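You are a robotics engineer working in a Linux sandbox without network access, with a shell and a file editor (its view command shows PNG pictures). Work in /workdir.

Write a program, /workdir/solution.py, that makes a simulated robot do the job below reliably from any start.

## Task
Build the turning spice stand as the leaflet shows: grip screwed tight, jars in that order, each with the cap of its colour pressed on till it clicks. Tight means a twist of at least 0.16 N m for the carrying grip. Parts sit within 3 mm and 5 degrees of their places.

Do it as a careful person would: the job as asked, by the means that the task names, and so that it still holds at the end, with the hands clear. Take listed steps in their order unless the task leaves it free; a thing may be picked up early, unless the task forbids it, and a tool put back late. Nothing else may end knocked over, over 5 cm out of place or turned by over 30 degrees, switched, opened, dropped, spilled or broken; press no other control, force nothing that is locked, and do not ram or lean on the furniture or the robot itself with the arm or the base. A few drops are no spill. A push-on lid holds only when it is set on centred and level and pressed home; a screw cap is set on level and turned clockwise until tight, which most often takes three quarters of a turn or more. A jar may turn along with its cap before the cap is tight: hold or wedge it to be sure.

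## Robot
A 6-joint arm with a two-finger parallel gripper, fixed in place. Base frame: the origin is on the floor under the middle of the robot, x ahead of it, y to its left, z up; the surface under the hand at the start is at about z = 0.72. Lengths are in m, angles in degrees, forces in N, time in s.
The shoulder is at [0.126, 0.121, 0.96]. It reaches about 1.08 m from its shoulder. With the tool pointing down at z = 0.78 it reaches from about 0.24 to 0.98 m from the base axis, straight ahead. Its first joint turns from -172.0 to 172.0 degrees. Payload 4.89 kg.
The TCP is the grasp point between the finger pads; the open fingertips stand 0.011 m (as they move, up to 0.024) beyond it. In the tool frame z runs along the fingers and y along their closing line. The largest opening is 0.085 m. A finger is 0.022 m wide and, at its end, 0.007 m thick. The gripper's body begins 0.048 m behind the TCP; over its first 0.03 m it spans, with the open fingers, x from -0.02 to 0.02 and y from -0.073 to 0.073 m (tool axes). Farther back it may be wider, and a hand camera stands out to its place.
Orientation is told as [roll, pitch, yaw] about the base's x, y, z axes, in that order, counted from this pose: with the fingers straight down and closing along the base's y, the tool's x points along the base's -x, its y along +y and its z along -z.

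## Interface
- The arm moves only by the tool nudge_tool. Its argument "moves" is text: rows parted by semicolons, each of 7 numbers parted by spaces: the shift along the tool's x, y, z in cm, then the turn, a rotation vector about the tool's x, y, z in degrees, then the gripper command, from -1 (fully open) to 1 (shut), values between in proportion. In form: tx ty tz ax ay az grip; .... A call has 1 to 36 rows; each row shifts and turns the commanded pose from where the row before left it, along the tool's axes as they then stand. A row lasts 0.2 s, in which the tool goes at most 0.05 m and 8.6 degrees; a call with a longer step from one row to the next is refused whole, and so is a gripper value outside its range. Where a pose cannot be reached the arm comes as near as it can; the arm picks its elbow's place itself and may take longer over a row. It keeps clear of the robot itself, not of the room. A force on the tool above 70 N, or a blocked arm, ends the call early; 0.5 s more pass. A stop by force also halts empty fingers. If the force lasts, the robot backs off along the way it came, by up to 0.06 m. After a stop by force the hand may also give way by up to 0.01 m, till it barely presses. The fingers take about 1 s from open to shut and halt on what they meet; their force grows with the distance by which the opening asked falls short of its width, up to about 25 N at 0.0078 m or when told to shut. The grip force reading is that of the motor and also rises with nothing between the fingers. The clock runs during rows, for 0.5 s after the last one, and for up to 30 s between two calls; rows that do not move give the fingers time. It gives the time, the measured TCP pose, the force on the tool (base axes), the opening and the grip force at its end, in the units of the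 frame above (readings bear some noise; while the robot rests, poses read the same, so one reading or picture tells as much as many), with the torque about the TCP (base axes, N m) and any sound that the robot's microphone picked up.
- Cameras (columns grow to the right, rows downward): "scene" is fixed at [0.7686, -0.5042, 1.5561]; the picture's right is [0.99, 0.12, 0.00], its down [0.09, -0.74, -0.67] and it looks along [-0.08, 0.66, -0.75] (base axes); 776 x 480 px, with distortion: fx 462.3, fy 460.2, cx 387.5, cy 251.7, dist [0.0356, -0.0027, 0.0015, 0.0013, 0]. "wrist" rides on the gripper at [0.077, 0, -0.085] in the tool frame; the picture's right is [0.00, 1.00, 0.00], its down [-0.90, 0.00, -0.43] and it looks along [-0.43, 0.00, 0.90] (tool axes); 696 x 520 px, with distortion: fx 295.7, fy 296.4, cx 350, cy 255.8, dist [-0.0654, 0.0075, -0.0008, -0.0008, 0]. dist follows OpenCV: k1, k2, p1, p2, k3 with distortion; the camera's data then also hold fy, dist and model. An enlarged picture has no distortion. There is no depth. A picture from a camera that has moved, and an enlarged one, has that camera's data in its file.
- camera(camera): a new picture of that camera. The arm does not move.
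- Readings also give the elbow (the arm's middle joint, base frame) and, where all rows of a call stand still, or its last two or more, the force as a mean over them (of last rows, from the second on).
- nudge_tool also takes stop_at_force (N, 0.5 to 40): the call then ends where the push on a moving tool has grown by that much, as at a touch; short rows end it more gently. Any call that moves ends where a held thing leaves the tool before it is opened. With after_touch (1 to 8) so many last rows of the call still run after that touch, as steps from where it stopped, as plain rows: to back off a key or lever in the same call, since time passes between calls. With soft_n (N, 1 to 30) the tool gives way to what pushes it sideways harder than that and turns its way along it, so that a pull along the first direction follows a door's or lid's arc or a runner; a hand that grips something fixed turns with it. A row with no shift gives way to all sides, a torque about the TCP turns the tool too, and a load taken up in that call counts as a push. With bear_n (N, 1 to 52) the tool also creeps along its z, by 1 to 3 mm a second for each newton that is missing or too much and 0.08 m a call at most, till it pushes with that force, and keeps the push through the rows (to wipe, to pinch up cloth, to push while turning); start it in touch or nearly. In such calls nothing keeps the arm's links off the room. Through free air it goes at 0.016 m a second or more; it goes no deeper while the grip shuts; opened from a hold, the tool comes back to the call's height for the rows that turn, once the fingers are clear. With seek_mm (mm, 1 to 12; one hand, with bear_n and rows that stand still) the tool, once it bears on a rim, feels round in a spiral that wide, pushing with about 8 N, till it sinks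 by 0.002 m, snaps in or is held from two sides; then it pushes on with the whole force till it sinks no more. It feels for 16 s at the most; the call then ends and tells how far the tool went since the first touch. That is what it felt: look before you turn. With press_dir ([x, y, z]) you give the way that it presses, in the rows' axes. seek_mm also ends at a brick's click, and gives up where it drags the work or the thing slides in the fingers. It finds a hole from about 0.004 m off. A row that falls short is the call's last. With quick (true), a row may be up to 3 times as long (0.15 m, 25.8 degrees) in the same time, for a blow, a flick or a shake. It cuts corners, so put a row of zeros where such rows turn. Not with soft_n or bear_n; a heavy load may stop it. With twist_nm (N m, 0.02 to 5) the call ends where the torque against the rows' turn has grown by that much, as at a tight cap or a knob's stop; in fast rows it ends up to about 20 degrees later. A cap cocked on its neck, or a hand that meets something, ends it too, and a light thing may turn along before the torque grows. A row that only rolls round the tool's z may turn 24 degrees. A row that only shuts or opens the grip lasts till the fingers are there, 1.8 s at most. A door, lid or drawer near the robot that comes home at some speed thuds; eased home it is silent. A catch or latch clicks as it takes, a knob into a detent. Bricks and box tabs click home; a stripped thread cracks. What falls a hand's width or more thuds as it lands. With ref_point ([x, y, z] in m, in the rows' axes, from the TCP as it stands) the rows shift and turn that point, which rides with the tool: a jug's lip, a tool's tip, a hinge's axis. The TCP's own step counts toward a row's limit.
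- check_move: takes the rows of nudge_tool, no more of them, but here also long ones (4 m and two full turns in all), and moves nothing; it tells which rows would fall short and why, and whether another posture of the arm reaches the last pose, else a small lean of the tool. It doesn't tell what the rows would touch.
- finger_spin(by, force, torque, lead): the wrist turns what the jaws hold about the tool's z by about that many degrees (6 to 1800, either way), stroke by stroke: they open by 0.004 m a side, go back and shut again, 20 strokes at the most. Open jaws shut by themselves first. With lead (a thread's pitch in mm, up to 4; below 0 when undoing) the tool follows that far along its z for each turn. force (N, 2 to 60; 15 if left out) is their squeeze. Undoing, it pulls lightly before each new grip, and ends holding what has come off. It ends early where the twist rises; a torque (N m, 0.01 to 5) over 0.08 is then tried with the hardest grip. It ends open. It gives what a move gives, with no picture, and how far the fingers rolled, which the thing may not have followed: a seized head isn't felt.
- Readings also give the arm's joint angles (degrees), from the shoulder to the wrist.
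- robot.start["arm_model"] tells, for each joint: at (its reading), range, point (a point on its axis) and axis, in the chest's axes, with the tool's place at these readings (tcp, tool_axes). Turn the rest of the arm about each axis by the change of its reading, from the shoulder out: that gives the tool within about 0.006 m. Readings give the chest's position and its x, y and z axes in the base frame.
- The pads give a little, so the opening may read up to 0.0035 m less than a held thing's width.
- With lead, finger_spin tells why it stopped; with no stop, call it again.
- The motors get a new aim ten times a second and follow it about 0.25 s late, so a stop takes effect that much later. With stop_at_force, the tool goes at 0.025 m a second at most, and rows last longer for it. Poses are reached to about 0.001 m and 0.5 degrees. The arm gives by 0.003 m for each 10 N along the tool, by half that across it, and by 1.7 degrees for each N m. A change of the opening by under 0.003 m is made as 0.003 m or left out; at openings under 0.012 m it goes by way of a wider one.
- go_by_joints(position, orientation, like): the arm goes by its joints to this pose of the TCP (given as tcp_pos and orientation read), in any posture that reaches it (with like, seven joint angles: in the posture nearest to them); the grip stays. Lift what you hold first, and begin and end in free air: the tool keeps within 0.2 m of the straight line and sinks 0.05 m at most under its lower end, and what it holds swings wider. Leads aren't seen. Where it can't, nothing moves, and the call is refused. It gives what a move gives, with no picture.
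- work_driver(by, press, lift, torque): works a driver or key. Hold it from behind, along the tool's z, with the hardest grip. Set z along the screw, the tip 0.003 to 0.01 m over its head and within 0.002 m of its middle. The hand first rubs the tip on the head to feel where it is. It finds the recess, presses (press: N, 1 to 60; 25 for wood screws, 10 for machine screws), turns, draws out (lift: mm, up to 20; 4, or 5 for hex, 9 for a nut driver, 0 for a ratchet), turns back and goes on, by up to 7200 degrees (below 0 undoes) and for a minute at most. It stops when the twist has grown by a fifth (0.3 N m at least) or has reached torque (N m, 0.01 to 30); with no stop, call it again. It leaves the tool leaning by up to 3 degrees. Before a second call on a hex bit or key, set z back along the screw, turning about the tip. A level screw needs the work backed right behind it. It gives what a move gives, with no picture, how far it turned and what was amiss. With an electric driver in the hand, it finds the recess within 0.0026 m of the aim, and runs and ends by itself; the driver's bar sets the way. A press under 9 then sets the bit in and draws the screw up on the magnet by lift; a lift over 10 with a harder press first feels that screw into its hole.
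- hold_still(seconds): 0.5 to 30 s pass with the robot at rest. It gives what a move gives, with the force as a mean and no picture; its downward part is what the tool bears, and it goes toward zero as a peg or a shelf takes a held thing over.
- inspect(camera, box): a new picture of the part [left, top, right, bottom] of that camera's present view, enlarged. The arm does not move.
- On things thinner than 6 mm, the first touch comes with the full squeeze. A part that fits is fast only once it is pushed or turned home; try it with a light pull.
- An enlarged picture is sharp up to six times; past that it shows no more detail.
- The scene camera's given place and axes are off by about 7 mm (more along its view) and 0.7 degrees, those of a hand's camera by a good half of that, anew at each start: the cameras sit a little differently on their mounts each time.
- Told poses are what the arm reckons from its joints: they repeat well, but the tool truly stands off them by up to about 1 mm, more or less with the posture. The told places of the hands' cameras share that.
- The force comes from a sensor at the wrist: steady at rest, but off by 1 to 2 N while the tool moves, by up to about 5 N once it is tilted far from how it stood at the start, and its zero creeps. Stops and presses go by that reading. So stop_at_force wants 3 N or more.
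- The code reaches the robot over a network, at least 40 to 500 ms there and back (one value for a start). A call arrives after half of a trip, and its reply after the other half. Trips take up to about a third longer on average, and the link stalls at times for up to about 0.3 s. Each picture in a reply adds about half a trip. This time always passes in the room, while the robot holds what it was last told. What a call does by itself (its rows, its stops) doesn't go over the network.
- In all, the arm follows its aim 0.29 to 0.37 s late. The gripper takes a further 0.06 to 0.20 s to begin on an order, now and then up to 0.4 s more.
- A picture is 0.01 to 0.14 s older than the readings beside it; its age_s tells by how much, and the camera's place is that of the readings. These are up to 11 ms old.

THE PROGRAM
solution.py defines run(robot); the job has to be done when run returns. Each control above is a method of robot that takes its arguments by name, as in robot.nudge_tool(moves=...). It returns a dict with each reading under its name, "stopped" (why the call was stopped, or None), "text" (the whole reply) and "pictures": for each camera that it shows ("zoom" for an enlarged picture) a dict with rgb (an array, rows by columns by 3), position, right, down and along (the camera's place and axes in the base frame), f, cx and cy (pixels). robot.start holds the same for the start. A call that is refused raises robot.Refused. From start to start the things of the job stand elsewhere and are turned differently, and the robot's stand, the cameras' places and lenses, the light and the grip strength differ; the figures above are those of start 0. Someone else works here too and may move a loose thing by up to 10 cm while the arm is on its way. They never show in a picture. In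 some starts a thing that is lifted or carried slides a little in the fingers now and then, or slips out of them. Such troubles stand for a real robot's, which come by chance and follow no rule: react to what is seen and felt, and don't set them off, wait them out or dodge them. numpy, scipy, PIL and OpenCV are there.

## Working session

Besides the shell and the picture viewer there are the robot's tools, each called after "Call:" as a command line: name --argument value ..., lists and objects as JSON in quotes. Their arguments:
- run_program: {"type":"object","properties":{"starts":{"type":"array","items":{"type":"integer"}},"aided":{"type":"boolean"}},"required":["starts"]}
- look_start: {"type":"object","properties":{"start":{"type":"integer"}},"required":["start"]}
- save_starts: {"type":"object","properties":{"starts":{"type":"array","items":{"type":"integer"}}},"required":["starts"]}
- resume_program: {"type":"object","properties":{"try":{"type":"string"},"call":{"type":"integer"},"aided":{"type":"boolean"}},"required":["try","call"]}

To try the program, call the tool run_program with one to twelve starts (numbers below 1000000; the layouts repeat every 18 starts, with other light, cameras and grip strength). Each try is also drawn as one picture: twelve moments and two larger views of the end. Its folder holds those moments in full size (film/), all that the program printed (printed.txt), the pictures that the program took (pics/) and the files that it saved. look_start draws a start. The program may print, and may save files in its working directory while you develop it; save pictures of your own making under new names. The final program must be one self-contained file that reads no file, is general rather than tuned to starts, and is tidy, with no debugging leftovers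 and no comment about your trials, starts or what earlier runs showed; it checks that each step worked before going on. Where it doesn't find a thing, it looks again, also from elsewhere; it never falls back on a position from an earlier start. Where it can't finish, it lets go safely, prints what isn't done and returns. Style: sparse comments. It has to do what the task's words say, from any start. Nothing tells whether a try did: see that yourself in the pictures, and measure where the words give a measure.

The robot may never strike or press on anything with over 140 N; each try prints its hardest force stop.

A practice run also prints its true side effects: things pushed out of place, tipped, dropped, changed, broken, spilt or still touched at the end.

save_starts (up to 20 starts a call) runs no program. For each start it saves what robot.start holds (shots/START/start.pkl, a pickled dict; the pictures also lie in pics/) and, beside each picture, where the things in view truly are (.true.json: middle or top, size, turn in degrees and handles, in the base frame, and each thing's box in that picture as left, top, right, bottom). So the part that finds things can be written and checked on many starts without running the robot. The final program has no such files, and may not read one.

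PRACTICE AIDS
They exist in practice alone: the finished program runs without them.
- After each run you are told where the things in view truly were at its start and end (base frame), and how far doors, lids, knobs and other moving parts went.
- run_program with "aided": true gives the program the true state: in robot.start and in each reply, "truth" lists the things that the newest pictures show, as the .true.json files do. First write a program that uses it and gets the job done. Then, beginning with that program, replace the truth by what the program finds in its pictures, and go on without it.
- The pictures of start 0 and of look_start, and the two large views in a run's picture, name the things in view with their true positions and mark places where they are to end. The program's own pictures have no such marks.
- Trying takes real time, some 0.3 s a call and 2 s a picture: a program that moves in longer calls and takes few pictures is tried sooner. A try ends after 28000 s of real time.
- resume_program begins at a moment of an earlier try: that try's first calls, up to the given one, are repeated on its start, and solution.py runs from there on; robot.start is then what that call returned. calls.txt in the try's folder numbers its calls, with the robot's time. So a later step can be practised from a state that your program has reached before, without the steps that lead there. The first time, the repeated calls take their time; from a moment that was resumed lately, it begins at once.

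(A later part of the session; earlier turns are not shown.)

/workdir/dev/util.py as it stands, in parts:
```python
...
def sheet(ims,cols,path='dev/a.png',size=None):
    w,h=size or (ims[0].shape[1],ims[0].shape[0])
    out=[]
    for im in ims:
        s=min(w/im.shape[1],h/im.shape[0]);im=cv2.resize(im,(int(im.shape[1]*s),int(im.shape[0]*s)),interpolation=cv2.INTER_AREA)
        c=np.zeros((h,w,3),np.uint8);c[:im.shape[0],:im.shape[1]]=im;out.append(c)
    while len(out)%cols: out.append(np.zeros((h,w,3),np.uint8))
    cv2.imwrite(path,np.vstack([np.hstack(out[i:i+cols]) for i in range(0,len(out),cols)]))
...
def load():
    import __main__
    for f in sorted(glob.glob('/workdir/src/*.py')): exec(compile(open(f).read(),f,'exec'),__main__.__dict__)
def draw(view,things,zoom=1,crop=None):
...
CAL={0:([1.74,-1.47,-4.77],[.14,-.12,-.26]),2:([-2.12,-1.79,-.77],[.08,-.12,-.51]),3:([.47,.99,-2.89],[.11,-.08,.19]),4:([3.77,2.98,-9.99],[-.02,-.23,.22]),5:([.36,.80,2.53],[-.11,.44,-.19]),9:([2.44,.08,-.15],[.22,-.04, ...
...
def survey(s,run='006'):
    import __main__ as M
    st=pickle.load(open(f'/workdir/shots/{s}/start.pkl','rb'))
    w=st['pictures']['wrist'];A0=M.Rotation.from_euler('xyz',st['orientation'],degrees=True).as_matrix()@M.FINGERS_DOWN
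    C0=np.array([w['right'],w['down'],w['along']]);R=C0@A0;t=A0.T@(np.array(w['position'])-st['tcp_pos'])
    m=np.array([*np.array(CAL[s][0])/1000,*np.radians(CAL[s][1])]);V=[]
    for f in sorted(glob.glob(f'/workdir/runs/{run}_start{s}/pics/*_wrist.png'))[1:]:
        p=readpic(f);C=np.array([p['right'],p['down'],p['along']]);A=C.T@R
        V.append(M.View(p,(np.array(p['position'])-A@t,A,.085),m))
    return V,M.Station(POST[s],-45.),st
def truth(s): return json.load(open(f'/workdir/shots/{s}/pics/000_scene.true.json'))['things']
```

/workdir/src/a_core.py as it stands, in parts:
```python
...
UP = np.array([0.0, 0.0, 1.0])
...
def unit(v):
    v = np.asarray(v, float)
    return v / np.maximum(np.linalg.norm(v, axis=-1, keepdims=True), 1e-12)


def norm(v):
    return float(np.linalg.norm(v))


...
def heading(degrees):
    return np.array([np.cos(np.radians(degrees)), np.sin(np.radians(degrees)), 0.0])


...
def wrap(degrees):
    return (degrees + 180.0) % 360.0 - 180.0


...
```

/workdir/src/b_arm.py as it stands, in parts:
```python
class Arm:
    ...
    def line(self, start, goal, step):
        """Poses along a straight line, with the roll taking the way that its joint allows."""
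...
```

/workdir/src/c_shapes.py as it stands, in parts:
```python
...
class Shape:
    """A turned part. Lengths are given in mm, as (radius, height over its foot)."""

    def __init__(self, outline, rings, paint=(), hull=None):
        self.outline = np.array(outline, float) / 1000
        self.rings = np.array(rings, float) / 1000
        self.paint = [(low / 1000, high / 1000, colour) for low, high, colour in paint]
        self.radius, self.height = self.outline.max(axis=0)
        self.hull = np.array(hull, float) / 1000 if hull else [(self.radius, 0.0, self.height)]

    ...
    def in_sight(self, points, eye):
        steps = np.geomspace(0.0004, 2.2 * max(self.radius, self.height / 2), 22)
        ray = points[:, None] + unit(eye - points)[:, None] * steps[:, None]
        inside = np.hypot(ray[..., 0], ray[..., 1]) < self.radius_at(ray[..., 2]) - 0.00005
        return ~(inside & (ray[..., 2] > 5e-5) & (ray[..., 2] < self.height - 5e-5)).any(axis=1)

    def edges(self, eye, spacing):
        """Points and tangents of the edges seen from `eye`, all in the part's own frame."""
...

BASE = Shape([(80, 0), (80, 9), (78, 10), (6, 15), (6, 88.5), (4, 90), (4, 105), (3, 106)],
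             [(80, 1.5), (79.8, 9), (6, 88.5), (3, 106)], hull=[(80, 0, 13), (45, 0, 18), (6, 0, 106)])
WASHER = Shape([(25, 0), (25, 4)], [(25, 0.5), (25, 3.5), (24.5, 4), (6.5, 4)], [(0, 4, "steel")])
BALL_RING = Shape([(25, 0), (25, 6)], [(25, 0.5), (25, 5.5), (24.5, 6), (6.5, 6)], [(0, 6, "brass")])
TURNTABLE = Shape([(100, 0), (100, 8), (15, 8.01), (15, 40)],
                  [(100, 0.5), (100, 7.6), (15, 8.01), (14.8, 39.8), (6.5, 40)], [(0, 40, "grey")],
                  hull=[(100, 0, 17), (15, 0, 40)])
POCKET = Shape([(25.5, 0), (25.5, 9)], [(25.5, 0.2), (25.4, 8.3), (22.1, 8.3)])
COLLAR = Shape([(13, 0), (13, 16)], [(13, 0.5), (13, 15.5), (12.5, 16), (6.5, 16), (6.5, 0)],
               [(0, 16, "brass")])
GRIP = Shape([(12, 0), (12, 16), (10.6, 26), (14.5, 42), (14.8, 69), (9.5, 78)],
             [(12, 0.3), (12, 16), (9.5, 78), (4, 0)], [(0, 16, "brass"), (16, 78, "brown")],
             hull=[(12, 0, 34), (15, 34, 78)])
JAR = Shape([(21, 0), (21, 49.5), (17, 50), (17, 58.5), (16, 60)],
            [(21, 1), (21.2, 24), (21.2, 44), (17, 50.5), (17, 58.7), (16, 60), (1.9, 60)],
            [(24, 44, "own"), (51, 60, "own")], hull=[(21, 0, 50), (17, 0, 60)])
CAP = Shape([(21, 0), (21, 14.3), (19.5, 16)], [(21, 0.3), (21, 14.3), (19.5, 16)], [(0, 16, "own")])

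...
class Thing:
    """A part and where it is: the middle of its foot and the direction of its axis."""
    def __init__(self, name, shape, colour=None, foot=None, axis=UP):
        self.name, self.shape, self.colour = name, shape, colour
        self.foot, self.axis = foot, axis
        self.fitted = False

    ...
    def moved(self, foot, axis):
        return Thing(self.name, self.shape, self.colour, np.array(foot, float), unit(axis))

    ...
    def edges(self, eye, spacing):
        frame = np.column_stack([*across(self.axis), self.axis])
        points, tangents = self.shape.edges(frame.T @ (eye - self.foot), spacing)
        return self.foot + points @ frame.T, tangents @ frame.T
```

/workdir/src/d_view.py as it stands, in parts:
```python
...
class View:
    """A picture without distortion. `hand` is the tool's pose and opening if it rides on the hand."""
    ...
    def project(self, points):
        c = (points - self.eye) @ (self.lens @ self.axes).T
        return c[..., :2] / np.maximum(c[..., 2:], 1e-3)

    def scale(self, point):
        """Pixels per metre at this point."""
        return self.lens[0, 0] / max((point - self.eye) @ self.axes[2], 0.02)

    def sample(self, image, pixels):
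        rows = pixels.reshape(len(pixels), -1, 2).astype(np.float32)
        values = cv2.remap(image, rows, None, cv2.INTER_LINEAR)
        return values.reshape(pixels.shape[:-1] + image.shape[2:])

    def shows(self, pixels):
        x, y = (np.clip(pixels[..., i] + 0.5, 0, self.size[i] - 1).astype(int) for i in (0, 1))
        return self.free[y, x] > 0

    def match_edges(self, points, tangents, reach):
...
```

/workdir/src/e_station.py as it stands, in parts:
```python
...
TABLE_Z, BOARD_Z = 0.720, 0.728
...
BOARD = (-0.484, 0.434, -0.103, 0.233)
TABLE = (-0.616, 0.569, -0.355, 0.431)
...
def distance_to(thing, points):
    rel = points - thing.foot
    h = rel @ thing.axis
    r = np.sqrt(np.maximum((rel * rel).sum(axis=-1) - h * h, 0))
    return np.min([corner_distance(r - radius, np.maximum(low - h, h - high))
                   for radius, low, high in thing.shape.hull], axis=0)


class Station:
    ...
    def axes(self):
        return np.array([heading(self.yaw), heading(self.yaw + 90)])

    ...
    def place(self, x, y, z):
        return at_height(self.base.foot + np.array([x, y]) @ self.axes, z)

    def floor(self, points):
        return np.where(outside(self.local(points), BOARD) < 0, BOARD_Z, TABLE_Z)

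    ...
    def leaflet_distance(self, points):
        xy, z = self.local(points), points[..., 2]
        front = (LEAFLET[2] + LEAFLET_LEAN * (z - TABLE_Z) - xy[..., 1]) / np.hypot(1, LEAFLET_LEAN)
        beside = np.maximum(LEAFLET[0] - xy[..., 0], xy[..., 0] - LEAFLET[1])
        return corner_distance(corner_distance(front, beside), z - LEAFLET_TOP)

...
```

```bash
cd /workdir && sed -i 's/^BOARD = .*/BOARD = (-0.490, 0.430, -0.105, 0.225)/; s/^TABLE = .*/TABLE = (-0.625, 0.565, -0.355, 0.428)/' src/e_station.py && cat > dev/t4.py <<'E'
from util import *;load()
ims=[]
for s in CAL:
    V,st,S=survey(s);y0=.235 if s in(4,16) else .228;lean=29.5
    x,u=np.meshgrid(np.arange(-.26,.22,.001),np.arange(.36,-.02,-.001))
    P=st.base.foot+x[...,None]*st.axes[0]+(y0+u*np.sin(np.radians(lean)))[...,None]*st.axes[1];P[...,2]=.72+u*np.cos(np.radians(lean))
    best=np.zeros(x.shape);out=np.zeros(x.shape+(3,))
    for v in [View(S['pictures']['scene']),V[0]]+V[5:]:
        px=v.project(P);w=v.shows(px)/np.linalg.norm(P-v.eye,axis=2)**2
        im=v.sample(v.image,px);m=w>best;out[m]=im[m];best[m]=w[m]
    out=out[:,:,::-1].clip(0,255).astype(np.uint8).copy()
    for g in np.arange(0,.36,.05): cv2.line(out,(0,int((.36-g)*1000)),(14,int((.36-g)*1000)),(0,255,255))
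    for g in np.arange(-.25,.22,.05): cv2.line(out,(int((g+.26)*1000),366),(int((g+.26)*1000),380),(0,255,255))
    cv2.putText(out,str(s),(20,20),0,.7,(0,255,255));ims.append(out)
sheet(ims,3)
E
python3 dev/t4.py
```

```text
(no output)
```

View /workdir/dev/a.png

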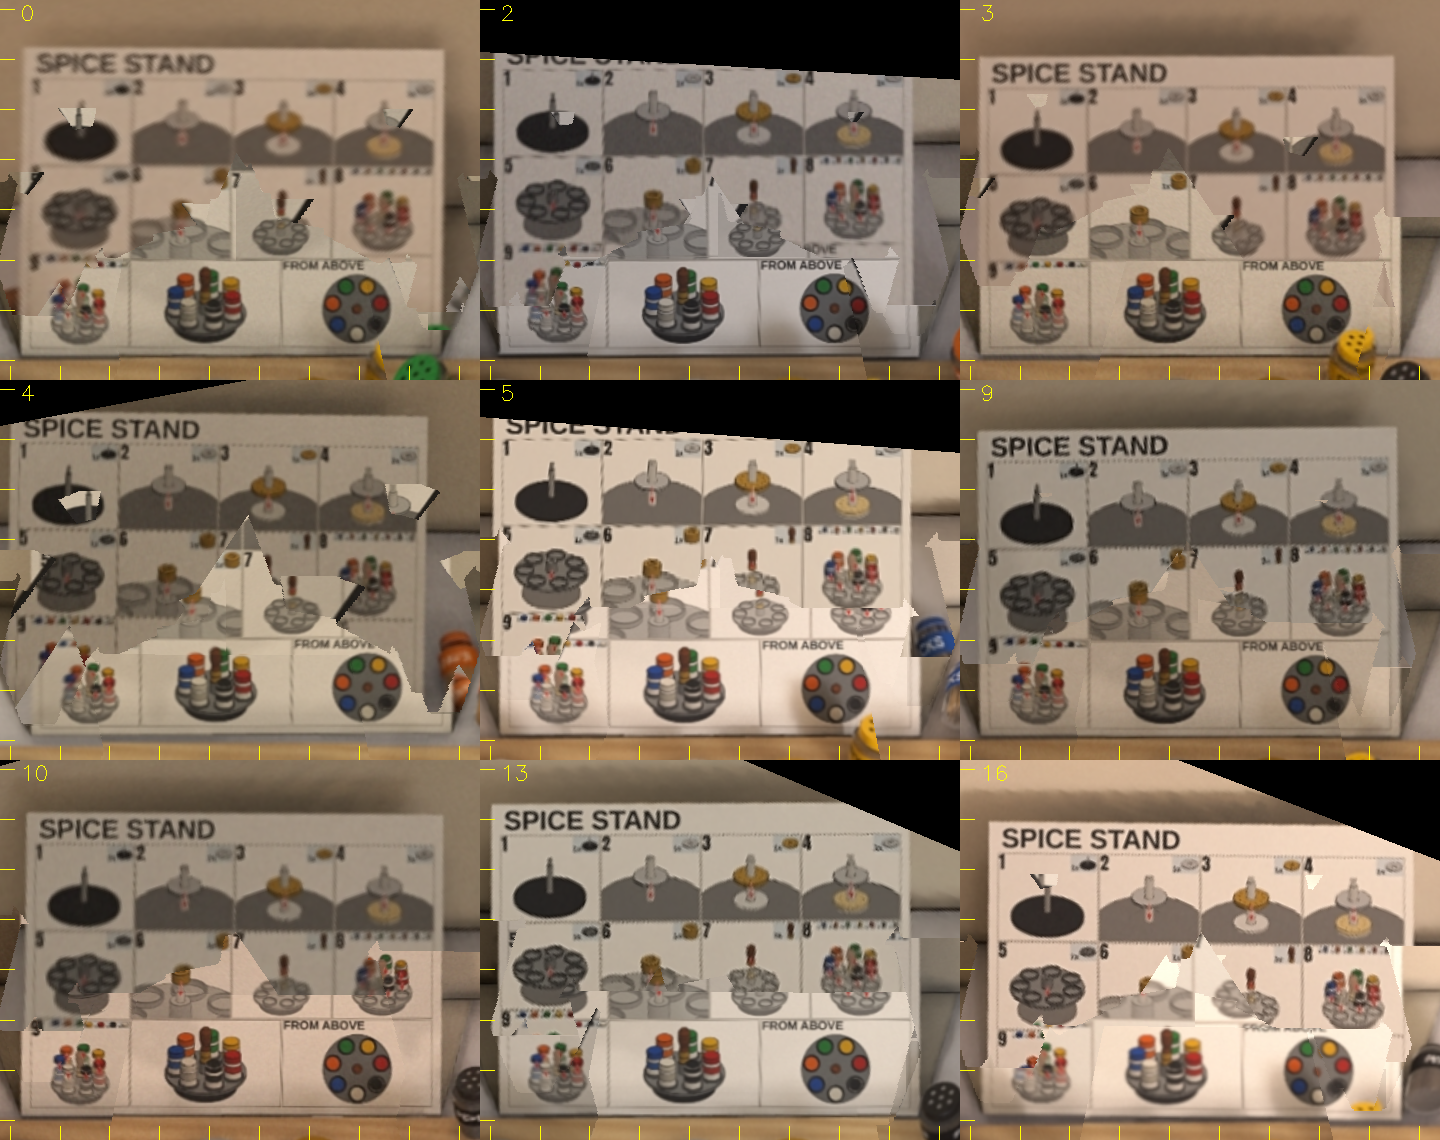

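```bash
cd /workdir && sed -i 's/^LEAFLET = .*/LEAFLET = (-0.242, 0.190, 0.227, 0.428)/; s/^LEAFLET_LEAN, LEAFLET_TOP = .*/LEAFLET_LEAN, LEAFLET_TOP = 0.566, 0.99/; s/^WALLS = .*/WALLS = (-0.63, 0.435)/' src/e_station.py && cat > dev/t5.py <<'E'
from util import *;load()
import collections
D=collections.defaultdict(list)
def hsv(c):
    mx,mn=c.max(-1),c.min(-1);h=np.degrees(np.arctan2(np.sqrt(3)*(c[...,1]-c[...,2]),2*c[...,0]-c[...,1]-c[...,2]))
    return np.stack([h,(mx-mn)/mx,mx],-1)
for s in CAL:
    V,st,S=survey(s);V=[V[0]]+V[5:]
    def med(xs,ys,z,v):
        P=np.array([st.place(x,y,z) for x in xs for y in ys]);px=v.project(P);k=v.shows(px);return v.sample(v.image,px)[k]
    W=[med(np.arange(-.47,.42,.02),np.arange(-.09,.21,.02),.728,v) for v in V];T=[med(np.arange(-.6,.5,.02),np.arange(-.3,-.12,.02),.72,v) for v in V]
    w=np.median(np.vstack(W),0);t=np.median(np.vstack(T),0);print(s,w.round(),t.round(),(w/t).round(3),[int(np.median(x[:,0])) for x in W])
    g=np.array([1.0,.79,.52])/w
    for v,x,y in zip(V,W,T):
        D['wood']+=list(hsv(x*g)[::7]);D['table']+=list(hsv(y*g)[::7])
    for o in truth(s):
        if o['tilt']>5: continue
        c=np.array(o['centre']);c[2]=o['foot_top_z'][1];r={'turntable':.04,'brass collar':.01,'bearing washer':.016,'ball ring':.013}.get(o['name'],.013)
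        if o['name']=='turntable': c[2]-=.032
        P=np.array([c+r*heading(a) for a in range(0,360,20)])
        for v in V:
            px=v.project(P)
            if v.shows(px).all(): D[o['name']].append(hsv(np.median(v.sample(v.image,px),0)*g))
for k,x in sorted(D.items()):
    x=np.array(x);print(f'{k:16}',len(x),*[np.percentile(x[:,i],[0,10,50,90,100]).round(2 if i else 0).tolist() for i in range(3)])
E
python3 dev/t5.py
```

```text
0 [144. 113.  78.] [169. 158. 147.] [0.853 0.719 0.528] [142, 128, 150, 155, 148, 131]
2 [117.  92.  66.] [141. 133. 132.] [0.834 0.692 0.503] [126, 113, 131, 116, 105, 102]
3 [146. 111.  75.] [167. 151. 139.] [0.875 0.731 0.54 ] [140, 150, 158, 160, 130, 122]
4 [151. 119.  81.] [177. 165. 153.] [0.853 0.72  0.527] [151, 153, 149, 153, 149, 144]
5 [170. 127.  82.] [194. 173. 160.] [0.873 0.731 0.512] [171, 172, 171, 173, 166, 159]
9 [145. 107.  70.] [165. 147. 134.] [0.88  0.732 0.527] [144, 143, 163, 166, 128, 126]
10 [156. 113.  73.] [174. 151. 139.] [0.898 0.746 0.528] [160, 148, 161, 160, 155, 140]
13 [148. 116.  80.] [167. 157. 150.] [0.889 0.739 0.53 ] [169, 141, 143, 151, 153, 120]
16 [179. 136.  90.] [199. 175. 165.] [0.901 0.775 0.546] [183, 193, 196, 171, 179, 159]
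ball ring        31 [37.0, 38.0, 39.0, 40.0, 40.0] [0.74, 0.77, 0.81, 0.83, 0.84] [0.79, 0.81, 0.91, 1.01, 1.07]
bearing washer   63 [34.0, 36.0, 38.0, 41.0, 45.0] [0.13, 0.19, 0.26, 0.32, 0.34] [0.51, 0.75, 0.87, 1.0, 1.06]
black jar cap    22 [29.0, 31.0, 35.0, 39.0, 42.0] [0.14, 0.17, 0.21, 0.24, 0.28] [0.29, 0.3, 0.34, 0.37, 0.47]
brass collar     13 [37.0, 37.0, 38.0, 39.0, 39.0] [0.68, 0.71, 0.79, 0.81, 0.82] [0.76, 0.81, 0.86, 0.94, 0.95]
chilli jar       26 [4.0, 5.0, 6.0, 6.0, 7.0] [0.75, 0.76, 0.81, 0.87, 0.9] [0.83, 0.93, 1.07, 1.15, 1.27]
curry jar        14 [43.0, 44.0, 45.0, 46.0, 46.0] [0.75, 0.77, 0.85, 0.94, 0.96] [1.22, 1.24, 1.35, 1.44, 1.47]
ginger jar       10 [22.0, 22.0, 23.0, 24.0, 25.0] [0.8, 0.81, 0.84, 0.87, 0.87] [1.16, 1.25, 1.32, 1.49, 1.51]
pepper jar       16 [25.0, 33.0, 34.0, 39.0, 41.0] [0.15, 0.21, 0.25, 0.32, 0.34] [0.17, 0.27, 0.34, 0.4, 0.43]
red jar cap      16 [4.0, 4.0, 5.0, 5.0, 5.0] [0.64, 0.7, 0.8, 0.81, 0.84] [0.87, 0.94, 1.1, 1.15, 1.24]
salt jar         17 [38.0, 39.0, 43.0, 46.0, 46.0] [0.13, 0.15, 0.19, 0.22, 0.26] [1.04, 1.23, 1.39, 1.54, 1.57]
table            1117 [-138.0, 28.0, 37.0, 42.0, 122.0] [0.06, 0.11, 0.15, 0.21, 0.91] [0.25, 0.86, 1.14, 1.28, 1.57]
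thyme jar        18 [113.0, 115.0, 117.0, 121.0, 124.0] [0.51, 0.53, 0.56, 0.61, 0.66] [0.73, 0.74, 0.79, 0.87, 0.92]
toothpick jar    20 [-142.0, -141.0, -139.0, -136.0, -135.0] [0.53, 0.54, 0.61, 0.66, 0.76] [0.67, 0.79, 0.86, 0.92, 0.94]
turntable        21 [30.0, 34.0, 40.0, 45.0, 48.0] [0.11, 0.12, 0.14, 0.16, 0.2] [0.47, 0.6, 0.68, 0.75, 0.78]
white jar cap    22 [40.0, 41.0, 43.0, 45.0, 50.0] [0.13, 0.15, 0.18, 0.2, 0.25] [1.06, 1.29, 1.43, 1.54, 1.6]
wood             3326 [-148.0, 32.0, 35.0, 39.0, 126.0] [0.01, 0.16, 0.48, 0.53, 0.97] [0.2, 0.39, 1.0, 1.17, 1.57]
```

```bash
cd /workdir && python3 - <<'E'
import json,numpy as np
for s in (0,3,4,9,13,16):
    print(s,[(t['name'].split()[0][:6]+('c' if 'cap' in t['name'] else ''),t['tilt'],t['centre'][2]) for t in json.load(open(f'shots/{s}/pics/000_scene.true.json'))['things'] if t['tilt']>3])
E
cat > dev/t6.py <<'E'
from util import *;load()
ims=[]
for s in CAL:
    V,st,S=survey(s);V=[V[0]]+V[5:]
    for o in truth(s):
        if o['tilt']>25 or (o['name'] in('salt jar','pepper jar','toothpick jar') and s<4):
            c=np.array(o['centre']);vs=sorted([v for v in V if v.shows(v.project(c))],key=lambda v:norm(v.eye-c))
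            if not vs: print('unseen',s,o['name']);continue
            im=draw(vs[0],[Thing('x',JAR,foot=c-.03*UP)][:0]+[Thing('x',Shape([(1,0),(1,1)],[(1,1)]),foot=c)],crop=.055);cv2.putText(im,f"{s} {o['name']} {o['tilt']} n{len(vs)}",(5,30),0,.9,(0,255,255),2);ims.append(im)
sheet(ims,9,size=(200,200))
E
python3 dev/t6.py
```

```text
0 [('pepper', 69, 0.75), ('ginger', 14, 0.754), ('carryi', 86, 0.735)]
3 [('brass', 34, 0.734), ('ginger', 87, 0.743), ('carryi', 88, 0.743), ('redc', 12, 0.732)]
4 [('brass', 34, 0.733), ('ginger', 90, 0.741), ('carryi', 88, 0.743)]
9 [('brass', 26, 0.733), ('salt', 13, 0.754), ('pepper', 90, 0.741), ('carryi', 77, 0.741)]
13 [('brass', 30, 0.733), ('salt', 76, 0.747), ('carryi', 88, 0.743)]
16 [('pepper', 90, 0.741), ('ginger', 90, 0.741), ('carryi', 97, 0.738)]
```

View /workdir/dev/a.png

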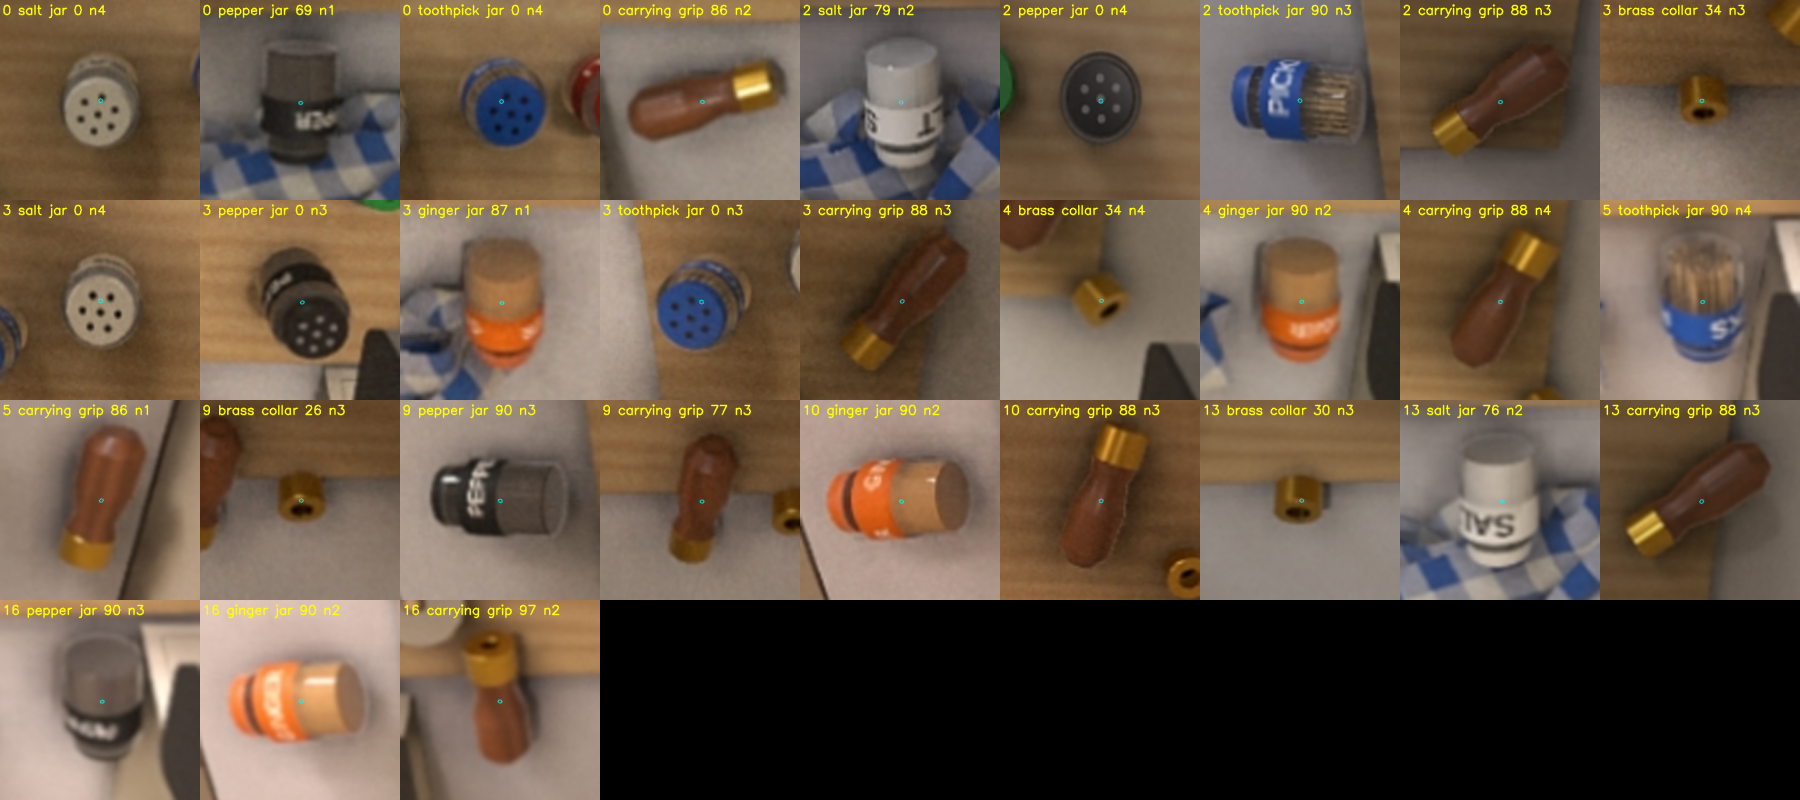

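```bash
cd /workdir && cat > src/e_tfind.py <<'E'


# ---------------------------------------------------------------- finding parts

WOOD = np.array([0.87, 0.735, 0.525])
# Hue in degrees, saturation and brightness (the table top being 1), each as the range that counts fully.
COLOURS = {
    "red": ((-6, 8), (0.55, 1), (0.2, 2)), "orange": ((16, 27), (0.68, 1), (0.5, 2)),
    "yellow": ((44, 56), (0.62, 1), (0.55, 2)), "green": ((100, 160), (0.35, 1), (0.15, 2)),
    "blue": ((-150, -125), (0.35, 1), (0.2, 2)), "white": (None, (0, 0.16), (0.85, 2)),
    "black": (None, (0, 0.3), (0, 0.4)), "brass": ((34, 45), (0.6, 1), (0.3, 1.6)),
    "brown": ((8, 22), (0.42, 0.75), (0.25, 0.8)), "steel": (None, (0, 0.26), (0.45, 1.0)),
    "grey": (None, (0, 0.14), (0.35, 0.75)),
}


def white_balance(station, views):
    """The gains that give the board its known colour."""
    spots = np.array([station.place(x, y, BOARD_Z) for x in np.arange(*BOARD[:2], 0.01)
                      for y in np.arange(*BOARD[2:], 0.01)])
    seen = np.vstack([view.sample(view.image, view.project(spots))[view.shows(view.project(spots))] for view in views])
    warmth = (seen[:, 0] - seen[:, 2]) / (seen.sum(axis=1) + 60)
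    return WOOD / np.median(seen[np.abs(warmth - np.median(warmth)) < 0.04], axis=0)


def colour_map(view, colour):
    """How well each pixel fits the colour."""
    if colour not in view.maps:
        rgb = cv2.GaussianBlur(view.image, (0, 0), 0.8) * view.gain.astype(np.float32)
        hue, saturation, value = cv2.split(cv2.cvtColor(rgb, cv2.COLOR_RGB2HSV))
        view.maps[colour] = np.ones_like(hue)
        for channel, span, soft in zip((wrap(hue), saturation, value), COLOURS[colour], (6, 0.12, 0.18)):
            if span:
                view.maps[colour] *= np.clip(1 - np.maximum(span[0] - channel, channel - span[1]) / soft, 0, 1)
    return view.maps[colour]


def edge_map(view, blur):
    """The local edge direction as a doubled-angle vector, whose length tells how clear the edge is."""
    if ("edges", blur) not in view.maps:
        image = cv2.GaussianBlur(np.sqrt(view.image + 8) * 20, (0, 0), max(0.8, blur / 2))
        dx, dy = (cv2.Sobel(image, cv2.CV_32F, *order) / 8 for order in ((1, 0), (0, 1)))
        xx, yy, xy = (cv2.GaussianBlur((a * b).sum(axis=2), (0, 0), blur) for a, b in ((dx, dx), (dy, dy), (dx, dy)))
        view.maps["edges", blur] = np.dstack([yy - xx, -2 * xy]) / (xx + yy + 16 / blur)[..., None]
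    return view.maps["edges", blur]


@functools.lru_cache(maxsize=None)
def aspects(shape):
    """Edge points, their tangents and painted points round the middle, as seen from each tenth degree of elevation."""
    profile = np.vstack([[shape.bore, 0], shape.outline, [shape.bore, shape.height]])
    length = np.linalg.norm(np.diff(profile, axis=0), axis=1)
    area = np.append(0, np.cumsum(length * (profile[1:, 0] + profile[:-1, 0])))
    count = np.arange(1500)
    r, h = (np.interp((count + 0.5) / len(count) * area[-1], area, column) for column in profile.T)
    skin = np.column_stack([r * np.cos(2.39996 * count), r * np.sin(2.39996 * count), h])
    coat = np.full(len(count), -1)
    for index, (low, high, _) in enumerate(shape.paint):
        coat[(h >= low) & (h <= high)] = index
    middle, table = UP * shape.height / 2, []
    for elevation in np.radians(np.arange(-90, 91, 10)):
        eye = middle + 0.3 * np.array([np.cos(elevation), 0, np.sin(elevation)])
        points, tangents = shape.edges(eye, 0.002)
        painted = np.flatnonzero(shape.in_sight(skin, eye) & (coat >= 0))
        painted = painted if len(painted) else np.flatnonzero(coat >= 0)
        some, painted = np.linspace(0, len(points) - 1, 48).astype(int), painted[np.linspace(0, len(painted) - 1, 24).astype(int)]
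        table.append((points[some] - middle, tangents[some], skin[painted] - middle, coat[painted]))
    return [np.array(column) for column in zip(*table)]


def likeness(thing, middles, axes, views, slack):
    """How much the pictures look like the thing at each of these places, from 0 to 1."""
    points, tangents, painted, coat = aspects(thing.shape)
    sums = np.zeros((4, len(middles)))
    for view in views:
        near = np.flatnonzero(view.shows(view.project(middles)))
        if not len(near):
            continue
        toward, axis = unit(view.eye - middles[near]), axes[near]
        rise = (toward * axis).sum(axis=1)
        first = unit(toward - rise[:, None] * axis)
        frames = np.stack([first, np.cross(axis, first), axis], axis=1)
        aspect = np.rint(np.degrees(np.arcsin(rise.clip(-1, 1))) / 10).astype(int) + 9
        weight = 0.3 / np.linalg.norm(view.eye - middles[near], axis=1)
        rim = middles[near, None] + points[aspect] @ frames
        pixels = view.project(rim)
        along = unit(view.project(rim + 1e-4 * tangents[aspect] @ frames) - pixels)
        blur = 2 ** max(0, round(2 * np.log2(slack * view.scale(middles[near].mean(axis=0)))) / 2)
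        edge, seen = edge_map(view, blur)[view.index(pixels)], view.shows(pixels)
        agree = edge[..., 0] * (along[..., 0] ** 2 - along[..., 1] ** 2) + edge[..., 1] * 2 * along[..., 0] * along[..., 1]
        sums[:2, near] += weight * [(seen * np.maximum(agree, -0.2)).mean(axis=1), seen.mean(axis=1)]
        pixels = view.project(middles[near, None] + painted[aspect] @ frames)
        coats = np.dstack([colour_map(view, thing.colour if name == "own" else name) for *_, name in thing.shape.paint])
        seen = view.shows(pixels)
        sums[2:, near] += weight * [(seen * coats[(*view.index(pixels), coat[aspect])]).mean(axis=1), seen.mean(axis=1)]
    return np.maximum(sums[0] / (sums[1] + 0.15), 0) * np.sqrt(sums[2] / (sums[3] + 0.15))


def rest_height(shape, axes):
    """How high the middle lies when the thing touches a level floor."""
    rise = axes[..., 2:]
    reach = shape.outline[:, 0] * np.sqrt(np.maximum(1 - rise ** 2, 0)) + (shape.height / 2 - shape.outline[:, 1]) * rise
    return reach.max(axis=-1)


def search(thing, views, spots, floor):
    """Likely poses of the thing over these spots, as (likeness, pose), the best first."""
    shape, random = thing.shape, np.random.default_rng(0)
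    glow, count = np.zeros(len(spots)), np.full(len(spots), 0.1)
    for view in views:
        pixels = view.project(spots + UP * (floor(spots)[:, None] - spots[:, 2:] + min(shape.radius, shape.height / 2)))
        spread = 0.5 * shape.radius * view.scale(spots.mean(axis=0))
        paint = np.max([colour_map(view, thing.colour if name == "own" else name) for *_, name in shape.paint], axis=0)
        busy = np.linalg.norm(edge_map(view, 1.0), axis=2) ** 2
        hint = np.minimum(cv2.GaussianBlur(paint, (0, 0), spread), 4 * cv2.GaussianBlur(busy, (0, 0), 1.5 * spread))
        glow += hint[view.index(pixels)] * view.shows(pixels)
        count += view.shows(pixels)
    spots = spots[np.argsort(-glow / count)[:min(6000, (glow / count > 0.12).sum())]]
    if not len(spots):
        return []
    poses = np.array(shape.poses)
    axes, middles = np.tile(poses, (len(spots), 1)), np.repeat(spots, len(poses), axis=0)
    middles[:, 2] = floor(middles) + rest_height(shape, axes) + shape.perch / 2
    merit = np.concatenate([likeness(thing, middles[i:i + 8000], axes[i:i + 8000], views, 0.003)
                            for i in range(0, len(middles), 8000)])
    found = []
    while len(found) < 8 and merit.max() > 0.08:
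        middle, axis = middles[merit.argmax()], axes[merit.argmax()]
        merit[(np.linalg.norm(middles - middle, axis=1) < 0.6 * shape.radius) & (axes @ axis > 0.7)] = 0
        for size in (0.004, 0.003, 0.002, 0.0015, 0.001, 0.0007):
            scatter = random.normal(size=(2, 160, 3)) * size * (np.arange(160) > 0)[:, None]
            tried, leaning = middle + scatter[0], unit(axis + scatter[1] / max(shape.radius, shape.height / 2))
            raised = tried[:, 2] - floor(tried) - rest_height(shape, leaning)
            tried[:, 2] += raised.clip(-0.008, 0.02) - raised
            value = likeness(thing, tried, leaning, views, 0.7 * size)
            middle, axis = tried[value.argmax()], leaning[value.argmax()]
        found.append((value.max(), thing.moved(middle - axis * shape.height / 2, axis)))
    return sorted(found, key=lambda entry: -entry[0])
E
python3 - <<'E'
import re
s=open('src/c_shapes.py').read()
s=s.replace('''    def __init__(self, outline, rings, paint=(), hull=None):
''','''    def __init__(self, outline, rings, paint=(), hull=None, bore=0.0, perch=0.0, poses=(UP,)):
        self.bore, self.perch, self.poses = bore / 1000, perch / 1000, poses
''')
s=s.replace('''BASE = Shape(''','''LYING = [heading(side) for side in range(0, 360, 20)]
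LEANING = [unit(2 * UP + heading(side)) for side in range(0, 360, 60)]
BASE = Shape(''')
s=s.replace('[(0, 4, "steel")])','[(0, 4, "steel")],\n               bore=6.5, perch=12, poses=[UP, *LEANING])')
s=s.replace('[(0, 6, "brass")])','[(0, 6, "brass")],\n                  bore=6.5, perch=12, poses=[UP, *LEANING])')
s=s.replace('hull=[(100, 0, 17), (15, 0, 40)])','hull=[(100, 0, 17), (15, 0, 40)], bore=6.5)')
s=s.replace('[(0, 16, "brass")])','[(0, 16, "brass")], bore=6.5, poses=[UP, *LEANING, *LYING[:9]])')
s=s.replace('hull=[(12, 0, 34), (15, 34, 78)])','hull=[(12, 0, 34), (15, 34, 78)], bore=4, poses=[UP, *LYING])')
s=s.replace('hull=[(21, 0, 50), (17, 0, 60)])','hull=[(21, 0, 50), (17, 0, 60)], poses=[UP, -UP, *LYING])')
s=s.replace('[(0, 16, "own")])','[(0, 16, "own")],\n            poses=[UP, *LYING[:9]])')
open('src/c_shapes.py','w').write(s)
s=open('src/d_view.py').read()
s=s.replace('''    def shows(self, pixels):
        x, y = (np.clip(pixels[..., i] + 0.5, 0, self.size[i] - 1).astype(int) for i in (0, 1))
        return self.free[y, x] > 0
''','''    def index(self, pixels):
        return tuple(np.clip(pixels[..., i] + 0.5, 0, self.size[i] - 1).astype(int) for i in (1, 0))

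    def shows(self, pixels):
        return self.free[self.index(pixels)] > 0
''')
open('src/d_view.py','w').write(s)
E
cat > dev/t7.py <<'E'
from util import *;load()
import sys,time
JARS=dict(blue='toothpick',orange='ginger',green='thyme',yellow='curry',red='chilli',black='pepper',white='salt')
for s in map(int,sys.argv[1:]):
    V,st,S=survey(s);V=[V[0]]+V[5:];g=white_balance(st,V)
    for v in V: v.gain=g
    T=[Thing('bearing washer',WASHER),Thing('ball ring',BALL_RING),Thing('turntable',TURNTABLE),Thing('brass collar',COLLAR),Thing('carrying grip',GRIP)]+[Thing(n+' jar',JAR,c) for c,n in JARS.items()]+[Thing(c+' jar cap',CAP,c) for c in JARS]
    x,y=np.meshgrid(np.arange(*TABLE[:2],.005),np.arange(*TABLE[2:],.005));spots=st.base.foot+np.column_stack([x.ravel(),y.ravel()])@st.axes
    spots=spots[(st.leaflet_distance(spots)>.005)]
    print('start',s)
    for t in T:
        t0=time.time();F=search(t,V,spots,st.floor);tr=[np.array(o['centre']) for o in truth(s) if o['name']==t.name];tl=[o['tilt'] for o in truth(s) if o['name']==t.name]
        out=[];seen=[]
        for q,f in F:
            if any(norm(f.middle-m)<.012 and a@f.axis>.7 for m,a in seen): continue
            seen.append((f.middle,f.axis));d=min([norm(f.middle-c) for c in tr]+[9])*1000
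            out.append(f"{q:.2f}/{d:.0f}mm/{f.tilt:.0f}")
        print(f"  {t.name:15} {time.time()-t0:.1f}s",tl,' '.join(out[:4]))
E
python3 dev/t7.py 0 2
```

```text
start 0
  bearing washer  1.4s [0, 0] 0.65/220mm/14 0.64/159mm/9 0.60/276mm/4 0.58/266mm/13
  ball ring       0.6s [0] 0.69/1mm/9 0.47/388mm/17 0.40/67mm/2 0.37/71mm/14Traceback (most recent call last):
  File "/workdir/dev/t7.py", line 12, in <module>
    t0=time.time();F=search(t,V,spots,st.floor);tr=[np.array(o['centre']) for o in truth(s) if o['name']==t.name];tl=[o['tilt'] for o in truth(s) if o['name']==t.name]
                     ~~~~~~^^^^^^^^^^^^^^^^^^^^
  File "/workdir/src/e_tfind.py", line 124, in search
    merit = np.concatenate([likeness(thing, middles[i:i + 8000], axes[i:i + 8000], views, 0.003)
                            ~~~~~~~~^^^^^^^^^^^^^^^^^^^^^^^^^^^^^^^^^^^^^^^^^^^^^^^^^^^^^^^^^^^^
  File "/workdir/src/e_tfind.py", line 73, in likeness
    points, tangents, painted, coat = aspects(thing.shape)
                                      ~~~~~~~^^^^^^^^^^^^^
  File "/workdir/src/e_tfind.py", line 67, in aspects
    table.append((points[some] - middle, tangents[some], skin[painted] - middle, coat[painted]))
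                  ~~~~~~^^^^^^
IndexError: index 0 is out of bounds for axis 0 with size 0
```

```bash
cd /workdir && sed -i 's/(14.8, 39.8), (6.5, 40)\]/(14.8, 39.8), (6.5, 40), (6.5, 0)]/; s/(24.5, 4), (6.5, 4)\]/(24.5, 4), (6.5, 4), (6.5, 0)]/; s/(24.5, 6), (6.5, 6)\]/(24.5, 6), (6.5, 6), (6.5, 0)]/; s/\[(21, 0.3), (21, 14.3), (19.5, 16)\]/[(21, 0.3), (21, 14.3), (19.5, 16), (17.5, 0)]/; s/(16, 60), (1.9, 60)\]/(16, 60), (1.9, 60), (18.5, 0)]/' src/c_shapes.py && python3 - <<'E'
s=open('dev/t7.py').read()
s=s.replace("T=[Thing('bearing washer',WASHER),Thing('ball ring',BALL_RING),Thing('turntable',TURNTABLE),","T=[Thing('turntable',TURNTABLE),Thing('bearing washer',WASHER),Thing('ball ring',BALL_RING),")
s=s.replace("        out=[];seen=[]","        out=[];seen=[]\n        if t.shape is TURNTABLE: spots=spots[(distance_to(F[0][1],spots+.005*UP)>.005)&(distance_to(st.base,spots+.005*UP)>0)]")
open('dev/t7.py','w').write(s)
E
python3 dev/t7.py 0 2
```

```text
start 0
  turntable       1.3s [0] 0.62/1mm/3 0.32/74mm/6 0.25/72mm/6 0.22/71mm/4
  bearing washer  0.8s [0, 0] 0.62/383mm/42 0.61/1mm/1 0.58/1mm/2 0.50/460mm/10
  ball ring       0.5s [0] 0.69/1mm/9 0.47/388mm/17 0.40/67mm/2 0.37/71mm/14
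  brass collar    0.5s [0] 0.66/2mm/6 0.34/459mm/25 0.30/393mm/36 0.27/561mm/11
  carrying grip   0.8s [86] 0.39/3mm/68 0.38/6mm/110 0.29/6mm/88 0.26/12mm/82
  toothpick jar   0.7s [0] 0.57/4mm/11 0.40/99mm/170 0.39/5mm/167 0.31/100mm/10
  ginger jar      0.5s [14] 0.50/7mm/8 0.43/5mm/18 0.43/5mm/158 0.40/188mm/154
  thyme jar       0.5s [0] 0.52/4mm/8 0.43/2mm/161 0.39/251mm/158 0.31/6mm/94
  curry jar       0.5s [0] 0.54/2mm/7 0.41/410mm/170 0.37/410mm/5 0.35/7mm/163
  chilli jar      0.4s [0] 0.55/2mm/5 0.49/201mm/160 0.43/203mm/20 0.37/3mm/167
  pepper jar      1.2s [69] 0.56/598mm/171 0.45/601mm/12 0.40/193mm/161 0.38/198mm/166
  salt jar        2.0s [0] 0.50/274mm/174 0.48/274mm/10 0.31/154mm/113 0.25/663mm/99
  blue jar cap    0.4s [] 0.77/9000mm/5 0.64/9000mm/153 0.39/9000mm/116 0.30/9000mm/93
  orange jar cap  0.3s [] 0.66/9000mm/9 0.59/9000mm/153 0.42/9000mm/39 0.38/9000mm/11
  green jar cap   0.3s [] 0.69/9000mm/8 0.61/9000mm/146 0.40/9000mm/4 0.39/9000mm/80
  yellow jar cap  0.3s [] 0.62/9000mm/5 0.48/9000mm/138 0.34/9000mm/68 0.34/9000mm/10
  red jar cap     0.3s [0] 0.67/3mm/3 0.57/5mm/45 0.54/2mm/146 0.34/207mm/94
  black jar cap   0.6s [0] 0.75/2mm/6 0.55/8mm/46 0.45/6mm/115 0.44/593mm/126
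  white jar cap   1.0s [0] 0.70/2mm/8 0.29/490mm/80 0.26/110mm/80 0.26/137mm/79
start 2
  turntable       1.2s [0] 0.59/2mm/2 0.29/76mm/7 0.25/70mm/8 0.22/69mm/0
  bearing washer  0.7s [0, 0] 0.71/2mm/0 0.68/1mm/1 0.63/377mm/42 0.62/361mm/41
  ball ring       0.5s [0] 0.65/1mm/1 0.50/286mm/30
  brass collar    0.5s [0] 0.49/4mm/36 0.41/3mm/89 0.31/337mm/40 0.29/459mm/29
  carrying grip   0.7s [88] 0.38/2mm/89 0.18/17mm/85
  toothpick jar   0.5s [90] 0.50/364mm/166 0.45/1mm/85 0.37/367mm/19 0.31/5mm/61
  ginger jar      0.4s [0] 0.62/12mm/34 0.50/9mm/151 0.40/280mm/158 0.26/26mm/112
  thyme jar       0.5s [0] 0.51/1mm/5 0.42/307mm/169 0.37/4mm/168 0.35/307mm/10
  curry jar       0.6s [0] 0.57/4mm/12 0.45/6mm/169 0.41/330mm/168 0.40/330mm/12
  chilli jar      0.4s [0] 0.59/269mm/21 0.56/3mm/6 0.52/267mm/152 0.40/4mm/161
  pepper jar      1.2s [0] 0.58/2mm/1 0.53/1mm/176 0.38/216mm/155 0.24/14mm/96
  salt jar        1.9s [79] 0.75/451mm/170 0.69/452mm/8 0.43/10mm/110 0.41/19mm/30
  blue jar cap    0.4s [] 0.74/9000mm/6 0.54/9000mm/45 0.46/9000mm/103 0.43/9000mm/97
  orange jar cap  0.3s [] 0.74/9000mm/4 0.59/9000mm/150 0.50/9000mm/2 0.44/9000mm/119
  green jar cap   0.4s [] 0.68/9000mm/6 0.60/9000mm/163 0.38/9000mm/144 0.30/9000mm/19
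  yellow jar cap  0.5s [] 0.72/9000mm/14 0.40/9000mm/11 0.32/9000mm/20 0.30/9000mm/17
  red jar cap     0.3s [20] 0.63/3mm/26 0.58/8mm/152 0.39/281mm/32 0.32/277mm/112
  black jar cap   0.7s [0] 0.67/1mm/9 0.56/5mm/148 0.53/206mm/6 0.41/7mm/75
  white jar cap   1.0s [0] 0.70/1mm/4 0.42/474mm/92 0.41/444mm/20 0.35/535mm/13
```

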